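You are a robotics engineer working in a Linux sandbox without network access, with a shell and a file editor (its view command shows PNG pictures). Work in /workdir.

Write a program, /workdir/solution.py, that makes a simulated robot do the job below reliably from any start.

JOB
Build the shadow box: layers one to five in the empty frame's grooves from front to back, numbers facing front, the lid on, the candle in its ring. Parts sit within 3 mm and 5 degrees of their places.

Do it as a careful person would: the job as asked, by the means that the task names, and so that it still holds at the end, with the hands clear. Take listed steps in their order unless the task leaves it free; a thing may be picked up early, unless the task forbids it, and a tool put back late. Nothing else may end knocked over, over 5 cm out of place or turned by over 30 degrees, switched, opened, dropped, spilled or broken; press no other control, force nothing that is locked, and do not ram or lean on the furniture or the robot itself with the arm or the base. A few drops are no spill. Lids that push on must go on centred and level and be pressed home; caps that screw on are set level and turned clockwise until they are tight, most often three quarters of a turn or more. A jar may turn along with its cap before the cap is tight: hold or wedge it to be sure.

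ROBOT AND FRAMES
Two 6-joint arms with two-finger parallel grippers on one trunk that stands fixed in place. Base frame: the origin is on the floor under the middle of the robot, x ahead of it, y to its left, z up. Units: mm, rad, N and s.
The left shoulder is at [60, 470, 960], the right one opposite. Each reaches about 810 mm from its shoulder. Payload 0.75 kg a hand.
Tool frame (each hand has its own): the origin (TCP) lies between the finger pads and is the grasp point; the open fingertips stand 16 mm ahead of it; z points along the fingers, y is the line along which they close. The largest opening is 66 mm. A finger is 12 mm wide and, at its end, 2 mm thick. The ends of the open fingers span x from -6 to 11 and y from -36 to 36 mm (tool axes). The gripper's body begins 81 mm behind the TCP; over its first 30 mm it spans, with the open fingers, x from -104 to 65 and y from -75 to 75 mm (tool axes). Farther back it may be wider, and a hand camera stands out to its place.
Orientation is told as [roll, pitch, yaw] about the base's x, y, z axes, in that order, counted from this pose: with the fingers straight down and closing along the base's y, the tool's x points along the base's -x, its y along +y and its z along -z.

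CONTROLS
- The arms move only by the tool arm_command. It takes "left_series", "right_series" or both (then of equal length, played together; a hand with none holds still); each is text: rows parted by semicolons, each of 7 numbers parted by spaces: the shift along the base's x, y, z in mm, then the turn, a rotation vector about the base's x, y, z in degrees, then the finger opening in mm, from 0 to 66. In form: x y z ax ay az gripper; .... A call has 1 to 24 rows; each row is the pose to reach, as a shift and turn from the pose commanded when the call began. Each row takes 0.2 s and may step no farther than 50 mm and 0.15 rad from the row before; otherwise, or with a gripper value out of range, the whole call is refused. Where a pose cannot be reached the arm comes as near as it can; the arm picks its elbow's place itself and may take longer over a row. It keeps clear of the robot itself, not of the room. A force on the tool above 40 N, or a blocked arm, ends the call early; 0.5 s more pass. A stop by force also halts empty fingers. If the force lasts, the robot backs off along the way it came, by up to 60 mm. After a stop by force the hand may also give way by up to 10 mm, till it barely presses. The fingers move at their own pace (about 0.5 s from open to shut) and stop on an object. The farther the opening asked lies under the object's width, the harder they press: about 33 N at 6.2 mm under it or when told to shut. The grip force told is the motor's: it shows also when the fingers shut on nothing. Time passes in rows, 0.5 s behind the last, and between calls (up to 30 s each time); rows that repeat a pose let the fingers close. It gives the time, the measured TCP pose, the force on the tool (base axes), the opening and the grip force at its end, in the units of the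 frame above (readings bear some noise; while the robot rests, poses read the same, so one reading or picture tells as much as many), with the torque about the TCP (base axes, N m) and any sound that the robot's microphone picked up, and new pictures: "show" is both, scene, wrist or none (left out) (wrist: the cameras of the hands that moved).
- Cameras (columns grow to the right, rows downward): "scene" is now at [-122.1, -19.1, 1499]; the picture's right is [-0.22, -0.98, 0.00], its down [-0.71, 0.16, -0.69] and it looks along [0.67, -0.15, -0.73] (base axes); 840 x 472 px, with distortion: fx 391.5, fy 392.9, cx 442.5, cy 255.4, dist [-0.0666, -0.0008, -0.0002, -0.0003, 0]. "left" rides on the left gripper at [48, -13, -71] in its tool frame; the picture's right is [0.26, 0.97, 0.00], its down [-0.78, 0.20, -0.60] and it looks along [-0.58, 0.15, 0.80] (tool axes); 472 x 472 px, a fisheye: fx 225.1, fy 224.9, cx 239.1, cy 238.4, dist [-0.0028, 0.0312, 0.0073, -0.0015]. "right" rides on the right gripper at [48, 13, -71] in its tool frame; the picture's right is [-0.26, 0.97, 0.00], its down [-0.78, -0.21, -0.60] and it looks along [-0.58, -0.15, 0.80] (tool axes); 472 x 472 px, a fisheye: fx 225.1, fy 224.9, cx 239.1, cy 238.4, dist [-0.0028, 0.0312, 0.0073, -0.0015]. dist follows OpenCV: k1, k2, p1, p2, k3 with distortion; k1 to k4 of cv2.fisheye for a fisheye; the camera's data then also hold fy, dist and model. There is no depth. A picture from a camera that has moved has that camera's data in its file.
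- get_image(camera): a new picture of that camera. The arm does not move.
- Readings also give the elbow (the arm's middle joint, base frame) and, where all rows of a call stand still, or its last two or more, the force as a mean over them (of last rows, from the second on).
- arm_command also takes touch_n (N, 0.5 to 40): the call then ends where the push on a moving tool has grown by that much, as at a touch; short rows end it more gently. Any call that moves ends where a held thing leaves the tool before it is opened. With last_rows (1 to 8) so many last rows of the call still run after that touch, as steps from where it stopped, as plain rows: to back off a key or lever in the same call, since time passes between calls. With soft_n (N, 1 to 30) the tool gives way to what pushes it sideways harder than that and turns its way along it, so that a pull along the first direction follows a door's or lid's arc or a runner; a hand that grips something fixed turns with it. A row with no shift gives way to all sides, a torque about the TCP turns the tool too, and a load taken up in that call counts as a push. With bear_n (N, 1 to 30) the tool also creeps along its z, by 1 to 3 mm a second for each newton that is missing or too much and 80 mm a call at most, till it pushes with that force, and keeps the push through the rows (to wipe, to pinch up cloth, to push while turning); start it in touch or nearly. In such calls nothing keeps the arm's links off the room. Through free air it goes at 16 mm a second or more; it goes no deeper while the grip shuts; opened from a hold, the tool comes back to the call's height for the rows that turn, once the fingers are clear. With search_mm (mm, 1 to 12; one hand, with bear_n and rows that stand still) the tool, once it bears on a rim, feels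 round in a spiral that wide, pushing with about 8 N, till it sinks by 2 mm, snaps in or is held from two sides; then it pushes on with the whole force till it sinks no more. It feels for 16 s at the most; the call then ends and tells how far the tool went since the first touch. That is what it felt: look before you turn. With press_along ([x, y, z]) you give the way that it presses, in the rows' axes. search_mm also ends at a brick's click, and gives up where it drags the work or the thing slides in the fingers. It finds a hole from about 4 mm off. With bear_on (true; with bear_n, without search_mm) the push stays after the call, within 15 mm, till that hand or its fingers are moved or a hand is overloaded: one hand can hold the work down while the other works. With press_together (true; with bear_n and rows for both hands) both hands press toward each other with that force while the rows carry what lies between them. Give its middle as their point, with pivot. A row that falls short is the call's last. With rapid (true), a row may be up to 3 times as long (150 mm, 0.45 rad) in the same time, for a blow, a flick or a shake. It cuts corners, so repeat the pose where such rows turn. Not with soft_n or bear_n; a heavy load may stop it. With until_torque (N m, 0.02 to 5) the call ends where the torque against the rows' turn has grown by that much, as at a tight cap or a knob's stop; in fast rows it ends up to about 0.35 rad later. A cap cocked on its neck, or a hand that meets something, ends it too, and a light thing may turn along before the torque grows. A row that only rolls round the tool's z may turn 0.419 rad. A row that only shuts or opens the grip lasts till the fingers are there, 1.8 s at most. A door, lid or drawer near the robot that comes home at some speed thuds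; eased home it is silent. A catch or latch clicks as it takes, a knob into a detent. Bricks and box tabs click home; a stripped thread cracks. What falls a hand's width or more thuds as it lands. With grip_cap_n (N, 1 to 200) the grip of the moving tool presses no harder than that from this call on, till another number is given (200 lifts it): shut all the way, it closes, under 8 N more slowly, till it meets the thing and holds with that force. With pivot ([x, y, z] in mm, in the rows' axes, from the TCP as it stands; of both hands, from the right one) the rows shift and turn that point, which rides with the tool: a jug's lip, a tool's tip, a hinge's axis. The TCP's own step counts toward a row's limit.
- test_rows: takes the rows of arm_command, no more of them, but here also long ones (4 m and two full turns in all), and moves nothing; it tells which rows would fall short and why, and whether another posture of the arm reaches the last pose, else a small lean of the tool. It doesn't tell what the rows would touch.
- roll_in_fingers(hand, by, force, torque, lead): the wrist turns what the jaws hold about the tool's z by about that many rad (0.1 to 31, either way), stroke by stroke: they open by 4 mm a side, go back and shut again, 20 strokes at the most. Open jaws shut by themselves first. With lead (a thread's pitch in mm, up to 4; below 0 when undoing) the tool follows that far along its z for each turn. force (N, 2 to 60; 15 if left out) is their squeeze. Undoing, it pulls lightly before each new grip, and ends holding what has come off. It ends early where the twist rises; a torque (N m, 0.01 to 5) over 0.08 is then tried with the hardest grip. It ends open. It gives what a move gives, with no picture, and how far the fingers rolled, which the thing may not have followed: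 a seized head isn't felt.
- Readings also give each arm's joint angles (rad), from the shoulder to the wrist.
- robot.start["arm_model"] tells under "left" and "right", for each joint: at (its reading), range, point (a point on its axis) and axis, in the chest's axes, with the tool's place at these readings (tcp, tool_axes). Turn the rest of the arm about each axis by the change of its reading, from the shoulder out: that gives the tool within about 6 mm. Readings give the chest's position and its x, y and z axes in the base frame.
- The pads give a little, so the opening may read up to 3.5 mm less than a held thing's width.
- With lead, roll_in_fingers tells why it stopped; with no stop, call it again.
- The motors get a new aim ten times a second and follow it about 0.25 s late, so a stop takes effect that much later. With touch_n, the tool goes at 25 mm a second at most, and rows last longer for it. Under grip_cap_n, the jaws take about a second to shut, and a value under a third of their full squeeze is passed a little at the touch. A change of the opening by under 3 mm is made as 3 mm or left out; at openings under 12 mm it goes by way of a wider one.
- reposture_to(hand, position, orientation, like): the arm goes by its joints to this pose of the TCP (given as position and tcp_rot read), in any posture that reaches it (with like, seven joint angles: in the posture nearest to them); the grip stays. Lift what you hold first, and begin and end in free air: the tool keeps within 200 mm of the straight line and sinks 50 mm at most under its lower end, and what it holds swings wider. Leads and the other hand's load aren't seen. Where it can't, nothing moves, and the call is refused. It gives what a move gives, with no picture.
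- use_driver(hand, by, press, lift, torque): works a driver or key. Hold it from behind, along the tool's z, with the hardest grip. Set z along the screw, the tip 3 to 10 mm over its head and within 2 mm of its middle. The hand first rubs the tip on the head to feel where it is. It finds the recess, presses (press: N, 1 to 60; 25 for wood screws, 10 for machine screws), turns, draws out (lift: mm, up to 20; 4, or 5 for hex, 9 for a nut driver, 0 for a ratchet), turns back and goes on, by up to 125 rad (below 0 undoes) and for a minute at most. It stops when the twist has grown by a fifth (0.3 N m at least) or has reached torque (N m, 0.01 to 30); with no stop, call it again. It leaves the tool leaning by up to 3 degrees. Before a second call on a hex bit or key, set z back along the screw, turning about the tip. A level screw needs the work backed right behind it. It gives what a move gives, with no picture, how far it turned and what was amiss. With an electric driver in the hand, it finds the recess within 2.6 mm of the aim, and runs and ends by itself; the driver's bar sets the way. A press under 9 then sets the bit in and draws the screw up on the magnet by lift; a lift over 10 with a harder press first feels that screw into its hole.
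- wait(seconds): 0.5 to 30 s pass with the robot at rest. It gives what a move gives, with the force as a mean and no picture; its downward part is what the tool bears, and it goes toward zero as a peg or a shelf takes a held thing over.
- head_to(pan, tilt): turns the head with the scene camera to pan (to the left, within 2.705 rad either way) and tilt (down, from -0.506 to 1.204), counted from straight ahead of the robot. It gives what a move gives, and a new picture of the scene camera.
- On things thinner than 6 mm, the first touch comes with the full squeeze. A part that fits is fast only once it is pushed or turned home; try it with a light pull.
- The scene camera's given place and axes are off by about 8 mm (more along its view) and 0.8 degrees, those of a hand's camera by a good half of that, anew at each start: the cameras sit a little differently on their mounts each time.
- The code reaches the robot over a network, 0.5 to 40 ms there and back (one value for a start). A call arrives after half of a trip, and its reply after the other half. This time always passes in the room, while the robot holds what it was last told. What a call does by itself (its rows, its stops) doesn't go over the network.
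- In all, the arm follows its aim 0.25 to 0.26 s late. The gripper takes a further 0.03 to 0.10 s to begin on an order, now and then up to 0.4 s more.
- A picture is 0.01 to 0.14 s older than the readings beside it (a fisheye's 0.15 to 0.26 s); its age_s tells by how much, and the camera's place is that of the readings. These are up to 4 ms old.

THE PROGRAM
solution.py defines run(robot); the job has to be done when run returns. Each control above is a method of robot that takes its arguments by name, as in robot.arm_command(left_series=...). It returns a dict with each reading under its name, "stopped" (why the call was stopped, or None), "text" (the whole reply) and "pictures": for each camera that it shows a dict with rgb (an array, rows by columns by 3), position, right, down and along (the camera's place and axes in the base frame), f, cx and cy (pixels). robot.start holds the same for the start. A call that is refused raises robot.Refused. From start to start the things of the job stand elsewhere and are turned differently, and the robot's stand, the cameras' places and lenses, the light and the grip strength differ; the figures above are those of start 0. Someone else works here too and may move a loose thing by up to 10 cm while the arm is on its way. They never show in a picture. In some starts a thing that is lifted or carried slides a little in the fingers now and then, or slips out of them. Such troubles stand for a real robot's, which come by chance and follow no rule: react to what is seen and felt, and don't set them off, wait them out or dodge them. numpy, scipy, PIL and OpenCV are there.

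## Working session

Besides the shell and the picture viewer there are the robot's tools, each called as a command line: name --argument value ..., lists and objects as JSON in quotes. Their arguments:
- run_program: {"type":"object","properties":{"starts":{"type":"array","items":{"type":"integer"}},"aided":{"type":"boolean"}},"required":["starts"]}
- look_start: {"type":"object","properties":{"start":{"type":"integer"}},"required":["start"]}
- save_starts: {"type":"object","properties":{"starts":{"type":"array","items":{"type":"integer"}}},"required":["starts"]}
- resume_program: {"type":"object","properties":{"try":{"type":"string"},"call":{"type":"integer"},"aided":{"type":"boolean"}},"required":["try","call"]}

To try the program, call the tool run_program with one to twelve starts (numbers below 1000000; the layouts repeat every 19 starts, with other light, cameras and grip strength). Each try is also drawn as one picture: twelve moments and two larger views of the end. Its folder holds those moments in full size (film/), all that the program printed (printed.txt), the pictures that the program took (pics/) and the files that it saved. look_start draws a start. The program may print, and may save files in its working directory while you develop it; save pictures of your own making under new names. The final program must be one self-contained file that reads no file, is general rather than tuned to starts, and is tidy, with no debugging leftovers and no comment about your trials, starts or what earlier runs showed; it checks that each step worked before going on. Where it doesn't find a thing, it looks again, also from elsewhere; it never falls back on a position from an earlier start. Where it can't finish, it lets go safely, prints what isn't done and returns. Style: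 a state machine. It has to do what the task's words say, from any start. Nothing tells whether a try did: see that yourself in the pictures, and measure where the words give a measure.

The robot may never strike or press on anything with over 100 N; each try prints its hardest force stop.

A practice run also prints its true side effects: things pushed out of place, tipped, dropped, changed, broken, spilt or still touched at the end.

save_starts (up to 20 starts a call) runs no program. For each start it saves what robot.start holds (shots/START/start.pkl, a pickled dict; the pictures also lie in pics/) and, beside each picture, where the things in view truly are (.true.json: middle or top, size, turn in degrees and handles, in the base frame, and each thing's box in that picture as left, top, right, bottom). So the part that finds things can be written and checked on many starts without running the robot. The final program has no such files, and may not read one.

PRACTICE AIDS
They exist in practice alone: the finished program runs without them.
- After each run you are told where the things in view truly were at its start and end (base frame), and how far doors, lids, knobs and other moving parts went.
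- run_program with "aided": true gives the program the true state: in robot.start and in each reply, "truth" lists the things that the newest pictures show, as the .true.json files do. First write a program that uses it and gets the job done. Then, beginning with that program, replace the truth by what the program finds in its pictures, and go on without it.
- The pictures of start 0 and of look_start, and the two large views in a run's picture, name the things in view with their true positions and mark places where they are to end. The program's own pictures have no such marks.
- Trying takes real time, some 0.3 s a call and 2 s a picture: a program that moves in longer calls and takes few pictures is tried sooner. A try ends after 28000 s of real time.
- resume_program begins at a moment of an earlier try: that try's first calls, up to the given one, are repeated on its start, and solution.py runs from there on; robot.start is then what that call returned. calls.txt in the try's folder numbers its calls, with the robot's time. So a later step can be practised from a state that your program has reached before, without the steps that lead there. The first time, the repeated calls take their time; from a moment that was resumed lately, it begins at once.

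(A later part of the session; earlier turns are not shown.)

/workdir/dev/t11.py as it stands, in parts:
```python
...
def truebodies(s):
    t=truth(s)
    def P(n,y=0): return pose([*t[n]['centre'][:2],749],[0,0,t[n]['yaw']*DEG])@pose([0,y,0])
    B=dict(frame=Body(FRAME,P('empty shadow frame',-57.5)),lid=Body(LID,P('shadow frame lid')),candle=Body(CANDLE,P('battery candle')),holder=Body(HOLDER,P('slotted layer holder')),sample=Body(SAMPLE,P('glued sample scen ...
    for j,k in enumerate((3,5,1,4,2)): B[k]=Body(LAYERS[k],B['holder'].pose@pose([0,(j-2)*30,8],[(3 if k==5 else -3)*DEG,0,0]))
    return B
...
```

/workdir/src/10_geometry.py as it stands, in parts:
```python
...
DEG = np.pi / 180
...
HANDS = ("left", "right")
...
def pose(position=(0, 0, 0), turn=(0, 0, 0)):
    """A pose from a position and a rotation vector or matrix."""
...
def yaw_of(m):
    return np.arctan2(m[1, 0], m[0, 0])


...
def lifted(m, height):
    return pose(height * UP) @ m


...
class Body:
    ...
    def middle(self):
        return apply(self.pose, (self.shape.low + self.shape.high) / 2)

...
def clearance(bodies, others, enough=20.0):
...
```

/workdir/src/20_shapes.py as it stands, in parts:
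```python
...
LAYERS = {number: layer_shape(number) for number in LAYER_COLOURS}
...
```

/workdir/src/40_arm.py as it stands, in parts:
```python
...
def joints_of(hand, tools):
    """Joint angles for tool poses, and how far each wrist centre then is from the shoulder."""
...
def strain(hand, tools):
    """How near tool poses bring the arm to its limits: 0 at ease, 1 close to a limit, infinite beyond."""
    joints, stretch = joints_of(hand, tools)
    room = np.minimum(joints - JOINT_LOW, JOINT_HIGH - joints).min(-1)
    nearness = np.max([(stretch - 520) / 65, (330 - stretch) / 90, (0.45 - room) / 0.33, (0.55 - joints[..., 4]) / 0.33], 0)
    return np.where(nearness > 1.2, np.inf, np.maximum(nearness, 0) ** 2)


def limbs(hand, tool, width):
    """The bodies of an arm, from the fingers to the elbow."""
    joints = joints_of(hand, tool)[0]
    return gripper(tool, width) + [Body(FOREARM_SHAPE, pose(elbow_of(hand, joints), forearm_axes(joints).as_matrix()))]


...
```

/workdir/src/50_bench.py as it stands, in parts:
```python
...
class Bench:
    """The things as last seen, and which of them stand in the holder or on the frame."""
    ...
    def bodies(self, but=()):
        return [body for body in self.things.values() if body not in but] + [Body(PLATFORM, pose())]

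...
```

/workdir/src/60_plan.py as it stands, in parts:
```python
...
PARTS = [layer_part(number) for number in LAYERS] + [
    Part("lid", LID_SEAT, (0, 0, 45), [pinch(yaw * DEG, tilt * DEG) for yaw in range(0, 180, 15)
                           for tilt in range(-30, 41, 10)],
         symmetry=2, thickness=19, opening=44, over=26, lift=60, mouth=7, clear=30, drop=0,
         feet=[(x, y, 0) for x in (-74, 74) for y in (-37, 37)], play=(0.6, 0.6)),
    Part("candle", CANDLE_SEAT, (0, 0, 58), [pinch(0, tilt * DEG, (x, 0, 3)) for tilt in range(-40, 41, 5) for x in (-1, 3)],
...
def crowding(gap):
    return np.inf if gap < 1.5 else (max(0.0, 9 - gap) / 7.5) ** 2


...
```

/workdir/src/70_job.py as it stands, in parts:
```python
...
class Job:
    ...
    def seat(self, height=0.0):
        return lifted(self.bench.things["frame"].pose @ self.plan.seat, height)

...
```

View /workdir/v/a.png

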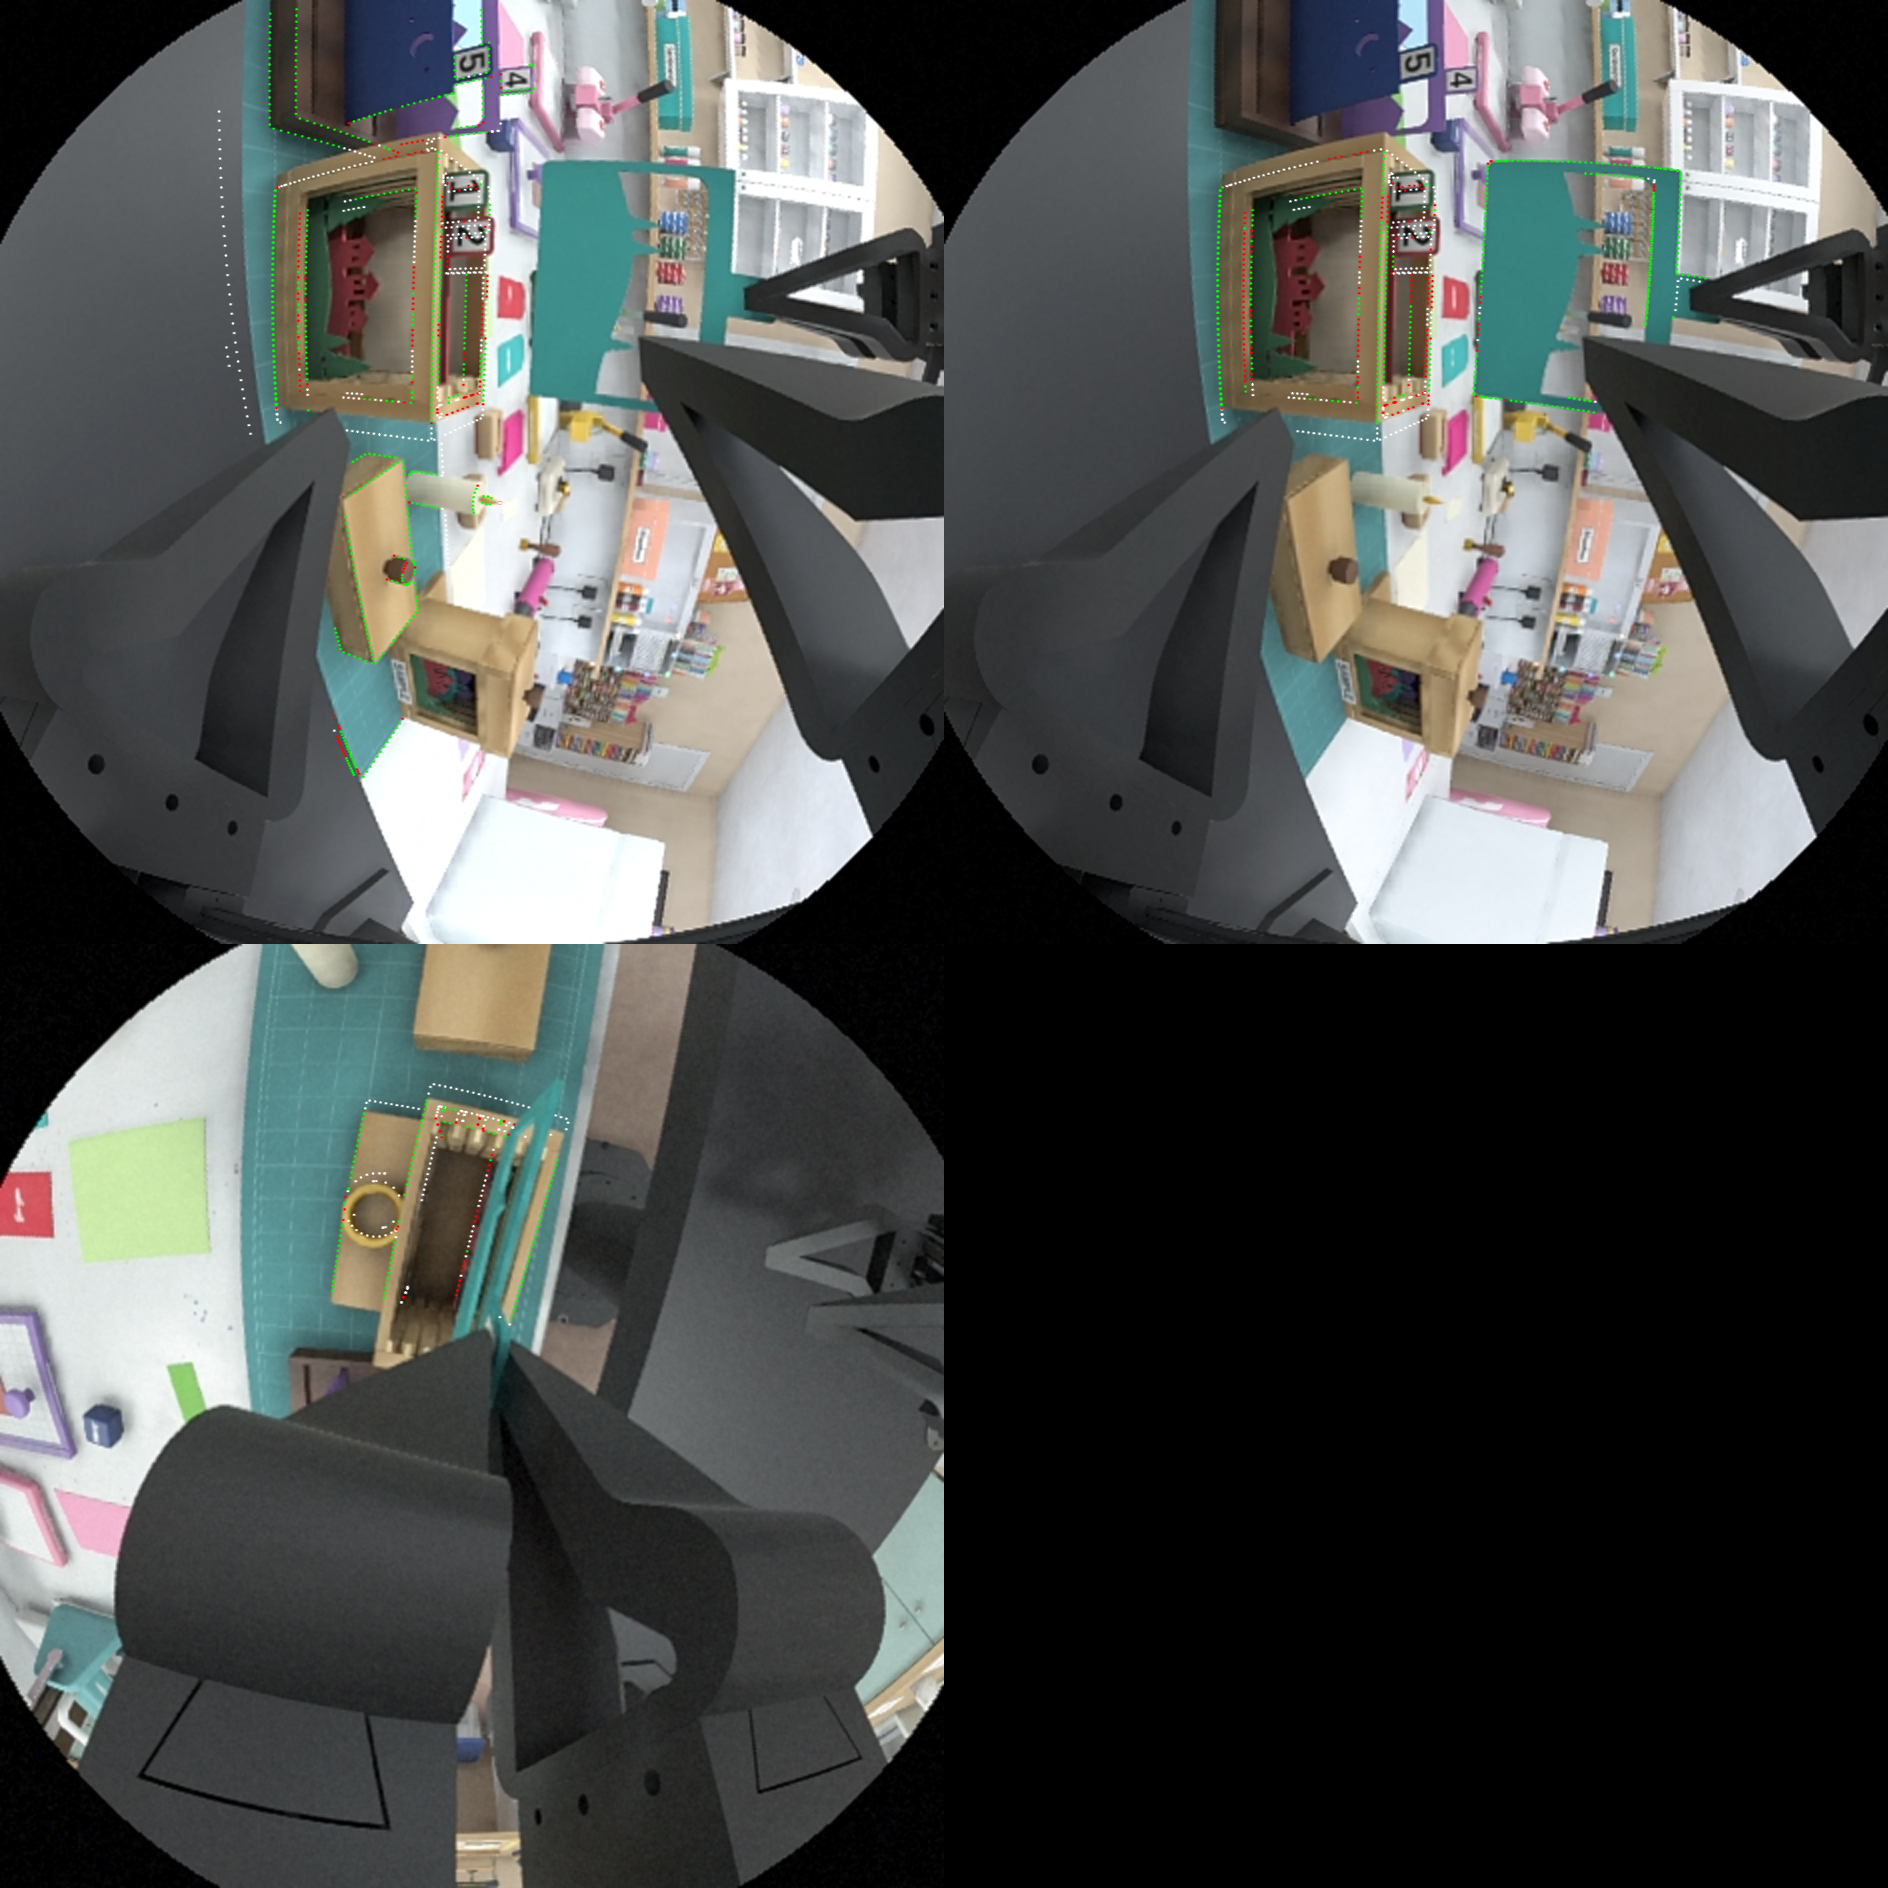

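```bash
cd /workdir
cd dev && cat > t25.py <<'E'
from lib import *
from t11 import truebodies
import sys
s=int(sys.argv[1]); name=sys.argv[2]; name=int(name) if name.isdigit() else name
b=Bench(); b.things=truebodies(s); b.support={k:'holder' for k in LAYERS}; F=b.things['frame'].pose
for p in PARTS:
    if p.name==name: break
    b.things[p.name].pose=F@p.seat; b.support[p.name]='frame'
body=b.things[name]; others=b.bodies(but=[body]); print({k:v.middle.round() for k,v in b.things.items()})
for h in HANDS:
  for g in p.grips:
    def info(T,hs,op,z):
        q,d=joints_of(h,np.array([lifted(T,x) for x in hs])); st=strain(h,np.array([lifted(T,x) for x in hs])).max()
        return (st+(crowding(clearance(limbs(h,lifted(T,z),op),others,9)) if st<np.inf else 0),d.max(),q[0].round(2).tolist(),round(clearance(limbs(h,lifted(T,z),op),others,9),1))
    A=min(info(body.pose@t@g,(0,p.lift),p.opening,0) for t in p.turns); B=min(info(F@p.seat@t@g,(p.drop,p.clear+20),p.thickness+10,p.drop) for t in p.turns)
    if A[1]<625 and B[1]<625: print(h,'tilt%4.0f yaw%4.0f'%(np.arcsin(-g[2,0])/DEG,yaw_of(g)/DEG),'A %.1f %.0f %s %s'%A,' B %.1f %.0f %s %s'%B)
E
OMP_NUM_THREADS=1 python t25.py 3 2; OMP_NUM_THREADS=1 python t25.py 16 candle
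```

```text
{'frame': array([ 318., -117.,  802.]), 'lid': array([ 312., -300.,  776.]), 'candle': array([ 405., -298.,  793.]), 'holder': array([348.,  63., 760.]), 'sample': array([ 395., -474.,  825.]), 'mat': array([ 351., -162.,  744.]), 3: array([291.,  62., 813.]), 5: array([315.,  62., 813.]), 1: array([350., -87., 816.]), 4: array([381.,  64., 813.]), 2: array([411.,  64., 813.])}
right tilt -45 yaw 180 A inf 571 [0.84, 0.85, 1.08, 0.81, 0.77, 1.94] -1.6  B 0.3 541 [1.17, 0.68, 1.32, -0.7, 1.55, -0.98] 6.1
right tilt -40 yaw 180 A inf 585 [0.86, 0.88, 0.99, 0.65, 0.85, 2.1] 1.1  B 0.1 541 [1.15, 0.64, 1.34, -0.64, 1.5, -1.01] 7.9
right tilt -35 yaw 180 A inf 599 [0.87, 0.92, 0.88, 0.52, 0.95, 2.22] 3.5  B 0.1 540 [1.12, 0.61, 1.36, -0.57, 1.45, -1.05] 8.4
right tilt -30 yaw 180 A inf 613 [0.89, 0.97, 0.74, 0.42, 1.08, 2.33] 5.3  B 0.1 539 [1.1, 0.58, 1.38, -0.5, 1.4, -1.09] 9
right tilt  30 yaw  -0 A inf 618 [0.9, 1.0, 0.68, 0.41, 1.11, -0.8] 5.2  B 0.1 539 [1.09, 0.57, 1.38, -0.5, 1.4, 2.05] 9
right tilt  35 yaw  -0 A inf 604 [0.88, 0.93, 0.84, 0.51, 0.98, -0.9] 3.2  B 0.1 540 [1.12, 0.6, 1.36, -0.57, 1.45, 2.09] 8.6
right tilt  40 yaw  -0 A inf 589 [0.86, 0.89, 0.96, 0.64, 0.87, -1.02] 0.2  B 0.1 541 [1.14, 0.63, 1.35, -0.64, 1.5, 2.12] 7.8
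right tilt  45 yaw  -0 A inf 576 [0.85, 0.86, 1.06, 0.79, 0.79, -1.17] -2.8  B 0.1 541 [1.17, 0.66, 1.32, -0.7, 1.54, 2.15] 8.2
right tilt  50 yaw  -0 A inf 563 [0.83, 0.84, 1.14, 0.97, 0.73, -1.34] -5.8  B 0.1 542 [1.19, 0.7, 1.3, -0.77, 1.6, 2.18] 8.6
right tilt  55 yaw  -0 A inf 550 [0.82, 0.84, 1.2, 1.16, 0.7, -1.53] -8.6  B 0.1 542 [1.21, 0.74, 1.28, -0.83, 1.65, 2.2] 8.1
right tilt  60 yaw  -0 A inf 539 [0.81, 0.84, 1.26, 1.36, 0.7, -1.72] -10.0  B 0.2 542 [1.23, 0.78, 1.26, -0.89, 1.7, 2.22] 7.3
{'frame': array([341.,  30., 802.]), 'lid': array([316.,  30., 874.]), 'candle': array([ 408., -130.,  793.]), 'holder': array([348., 215., 760.]), 'sample': array([ 388., -322.,  825.]), 'mat': array([348., -10., 744.]), 3: array([317.,  30., 816.]), 5: array([337.,  30., 816.]), 1: array([297.,  30., 816.]), 4: array([327.,  30., 816.]), 2: array([307.,  30., 816.])}
left tilt -40 yaw 180 A inf 573 [-1.04, 1.0, 0.95, -0.0, 0.5, -3.14] -27.0  B inf 416 [-0.92, 0.52, 1.84, -0.76, 0.12, -2.28] -26.8
left tilt -40 yaw 180 A inf 570 [-1.04, 0.99, 0.97, -0.0, 0.48, -3.14] -27.0  B inf 413 [-0.92, 0.52, 1.85, -0.85, 0.11, -2.2] -26.8
left tilt -35 yaw 180 A inf 589 [-1.04, 1.05, 0.8, -0.0, 0.68, -3.14] -26.9  B 2.1 595 [-0.77, 1.12, 0.62, -0.52, 1.73, -1.03] 2.3
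left tilt -35 yaw 180 A inf 586 [-1.04, 1.04, 0.84, -0.0, 0.66, -3.14] -26.9  B 1.6 597 [-0.76, 1.14, 0.59, -0.52, 1.74, -1.03] 5.5
left tilt -30 yaw 180 A inf 606 [-1.04, 1.13, 0.6, -0.0, 0.88, -3.14] -26.8  B inf 447 [-0.93, 0.55, 1.7, -0.16, 0.38, -2.88] -24.2
left tilt -30 yaw 180 A inf 602 [-1.04, 1.11, 0.66, -0.0, 0.85, -3.14] -26.8  B 1.9 590 [-0.78, 1.07, 0.7, -0.45, 1.65, -1.02] 2.7
left tilt -25 yaw 180 A inf 623 [-1.04, 1.32, 0.2, -0.0, 1.19, -3.14] -26.5  B inf 464 [-0.93, 0.57, 1.62, -0.1, 0.52, -2.95] -17.9
left tilt -25 yaw 180 A inf 619 [-1.04, 1.31, 0.22, -0.0, 1.17, -3.14] -26.5  B inf 460 [-0.93, 0.57, 1.64, -0.1, 0.51, -2.95] -17.9
left tilt  25 yaw 180 A inf 621 [-1.04, 1.32, 0.2, -0.0, 1.18, 0.0] -6.3  B 1.3 583 [-0.81, 1.0, 0.79, -0.38, 1.57, 2.12] 4.7
left tilt  25 yaw 180 A inf 625 [-1.04, 1.32, 0.2, -0.0, 1.19, 0.0] -2.3  B inf 466 [-0.93, 0.58, 1.61, -0.1, 0.53, 0.19] -16.5
left tilt  30 yaw 180 A inf 604 [-1.04, 1.12, 0.63, -0.0, 0.87, 0.0] -16.2  B 1.1 590 [-0.78, 1.06, 0.71, -0.45, 1.65, 2.12] 8.9
left tilt  30 yaw 180 A inf 608 [-1.04, 1.15, 0.57, -0.0, 0.9, 0.0] -12.2  B 1.3 588 [-0.79, 1.05, 0.73, -0.45, 1.64, 2.12] 5.6
left tilt  35 yaw 180 A inf 587 [-1.04, 1.04, 0.82, -0.0, 0.67, 0.0] -22.5  B 1.4 596 [-0.76, 1.13, 0.6, -0.52, 1.73, 2.12] 9
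left tilt  35 yaw 180 A inf 591 [-1.04, 1.06, 0.79, -0.0, 0.69, 0.0] -19.7  B 1.3 595 [-0.77, 1.11, 0.63, -0.52, 1.73, 2.12] 7.7
left tilt  40 yaw 180 A inf 572 [-1.04, 0.99, 0.96, -0.0, 0.49, 0.0] -26.5  B 1.0 572 [-0.72, 1.0, 0.89, -0.65, 1.52, 2.03] 4.4
left tilt  40 yaw 180 A inf 575 [-1.04, 1.0, 0.93, -0.0, 0.51, 0.0] -23.7  B 1.6 571 [-0.72, 0.99, 0.9, -0.66, 1.52, 2.02] 1.7
right tilt -40 yaw 180 A 0.0 417 [1.0, 0.54, 1.88, -1.14, 0.64, -1.22] 9  B inf 465 [1.0, 0.64, 1.6, 0.16, 0.2, 2.94] -26.8
right tilt -40 yaw 180 A 0.0 415 [1.01, 0.54, 1.89, -1.15, 0.64, -1.2] 9  B inf 461 [1.0, 0.64, 1.62, 0.18, 0.19, 2.93] -26.8
right tilt -35 yaw 180 A 0.0 427 [0.97, 0.53, 1.84, -0.95, 0.62, -1.42] 9  B inf 480 [1.0, 0.66, 1.53, 0.08, 0.35, 3.02] -26.8
right tilt -35 yaw 180 A 0.0 425 [0.98, 0.53, 1.85, -0.96, 0.62, -1.4] 9  B inf 476 [1.0, 0.65, 1.55, 0.09, 0.33, 3.02] -26.8
right tilt -30 yaw 180 A 0.0 438 [0.94, 0.53, 1.8, -0.76, 0.63, -1.62] 9  B inf 496 [1.0, 0.68, 1.44, 0.05, 0.49, 3.06] -24.2
right tilt -30 yaw 180 A 0.0 436 [0.95, 0.53, 1.81, -0.77, 0.62, -1.6] 9  B inf 492 [1.0, 0.68, 1.46, 0.05, 0.48, 3.05] -24.2
right tilt -25 yaw 180 A 0.0 450 [0.91, 0.53, 1.76, -0.58, 0.66, -1.8] 9  B inf 513 [1.0, 0.72, 1.35, 0.03, 0.64, 3.07] -17.9
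right tilt -25 yaw 180 A 0.0 447 [0.92, 0.53, 1.77, -0.58, 0.65, -1.79] 9  B inf 509 [1.0, 0.71, 1.37, 0.03, 0.63, 3.07] -17.9
right tilt -20 yaw 180 A 0.0 450 [0.85, 0.51, 1.76, -0.34, 0.6, -2.29] 9  B inf 530 [1.0, 0.76, 1.24, 0.02, 0.79, 3.08] -16.3
right tilt -20 yaw 180 A 0.0 446 [0.86, 0.51, 1.78, -0.35, 0.59, -2.28] 9  B inf 526 [1.0, 0.75, 1.27, 0.02, 0.78, 3.08] -15.9
right tilt -15 yaw 180 A 0.0 465 [0.83, 0.54, 1.69, -0.22, 0.7, -2.42] 9  B inf 547 [1.0, 0.81, 1.12, 0.01, 0.95, 3.09] -16.7
right tilt -15 yaw 180 A 0.0 461 [0.84, 0.53, 1.71, -0.22, 0.69, -2.41] 9  B inf 543 [1.0, 0.8, 1.15, 0.01, 0.93, 3.09] -15.7
right tilt -10 yaw 180 A 0.0 480 [0.81, 0.57, 1.62, -0.13, 0.81, -2.51] 9  B inf 565 [1.01, 0.88, 0.98, 0.01, 1.11, 3.1] -15.6
right tilt -10 yaw 180 A 0.0 477 [0.81, 0.56, 1.64, -0.13, 0.8, -2.51] 9  B inf 561 [1.01, 0.86, 1.01, 0.01, 1.09, 3.1] -14.9
right tilt  -5 yaw 180 A 0.0 495 [0.79, 0.61, 1.54, -0.06, 0.92, -2.58] 9  B inf 583 [1.01, 0.96, 0.81, 0.0, 1.29, 3.1] -15.2
right tilt  -5 yaw 180 A 0.0 492 [0.8, 0.6, 1.56, -0.06, 0.91, -2.58] 9  B inf 579 [1.01, 0.94, 0.85, 0.0, 1.26, 3.1] -15.6
right tilt  -0 yaw 180 A 0.0 508 [0.77, 0.64, 1.47, -0.0, 1.03, -0.01] 9  B inf 598 [1.01, 1.07, 0.6, 0.0, 1.47, -0.04] -15.6
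right tilt  -0 yaw 180 A 0.0 507 [0.78, 0.64, 1.47, 0.0, 1.03, -2.36] 9  B inf 596 [1.01, 1.05, 0.63, 0.0, 1.46, 3.1] -16.3
right tilt   5 yaw 180 A 0.0 491 [0.77, 0.6, 1.56, 0.0, 0.9, -0.01] 9  B inf 581 [1.01, 0.95, 0.83, 0.0, 1.27, -0.04] -15.2
right tilt   5 yaw 180 A 0.0 495 [0.77, 0.61, 1.54, 0.0, 0.91, -0.01] 9  B inf 585 [1.01, 0.97, 0.78, 0.0, 1.3, -0.04] -15.6
right tilt  10 yaw 180 A 0.0 475 [0.79, 0.56, 1.65, -0.07, 0.77, 0.31] 9  B inf 563 [1.01, 0.87, 1.0, 0.01, 1.1, -0.04] -16.4
right tilt  10 yaw 180 A 0.0 478 [0.77, 0.56, 1.63, 0.0, 0.77, -0.01] 9  B inf 567 [1.01, 0.89, 0.96, 0.01, 1.12, -0.04] -15.7
right tilt  15 yaw 180 A 0.0 458 [0.74, 0.52, 1.73, 0.13, 0.65, -0.4] 9  B inf 545 [1.0, 0.81, 1.13, 0.01, 0.94, -0.05] -15.7
right tilt  15 yaw 180 A 0.0 462 [0.74, 0.53, 1.71, 0.13, 0.66, -0.39] 9  B inf 549 [1.0, 0.82, 1.1, 0.01, 0.96, -0.05] -16.7
right tilt  20 yaw 180 A 0.0 448 [0.85, 0.51, 1.77, -0.35, 0.6, 0.85] 9  B inf 528 [1.0, 0.75, 1.25, 0.02, 0.79, -0.06] -16.7
right tilt  20 yaw 180 A 0.0 452 [0.85, 0.52, 1.75, -0.34, 0.61, 0.84] 9  B inf 532 [1.0, 0.76, 1.23, 0.02, 0.8, -0.06] -16.5
right tilt  25 yaw 180 A 0.0 448 [0.92, 0.53, 1.76, -0.58, 0.66, 1.35] 9  B inf 511 [1.0, 0.71, 1.36, 0.03, 0.64, -0.07] -16.0
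right tilt  25 yaw 180 A 0.0 451 [0.91, 0.53, 1.75, -0.57, 0.66, 1.33] 9  B inf 515 [1.0, 0.72, 1.34, 0.03, 0.65, -0.07] -16.5
right tilt  30 yaw 180 A 0.0 437 [0.94, 0.53, 1.81, -0.76, 0.63, 1.53] 9  B inf 494 [1.0, 0.68, 1.45, 0.05, 0.49, -0.09] -16.7
right tilt  30 yaw 180 A 0.0 439 [0.94, 0.53, 1.8, -0.75, 0.63, 1.52] 9  B inf 498 [1.0, 0.69, 1.43, 0.05, 0.5, -0.08] -16.5
right tilt  35 yaw 180 A 0.0 426 [0.97, 0.53, 1.85, -0.96, 0.62, 1.73] 9  B inf 478 [1.0, 0.66, 1.54, 0.08, 0.34, -0.12] -21.1
right tilt  35 yaw 180 A 0.0 429 [0.97, 0.53, 1.84, -0.95, 0.62, 1.72] 9  B inf 482 [1.0, 0.66, 1.52, 0.08, 0.35, -0.12] -19.7
right tilt  40 yaw 180 A 0.0 416 [1.0, 0.54, 1.88, -1.14, 0.64, 1.93] 9  B inf 463 [1.0, 0.64, 1.61, 0.17, 0.19, -0.2] -26.2
right tilt  40 yaw 180 A 0.0 418 [1.0, 0.54, 1.87, -1.13, 0.64, 1.91] 9  B inf 466 [1.0, 0.64, 1.6, 0.16, 0.21, -0.19] -25.3
```

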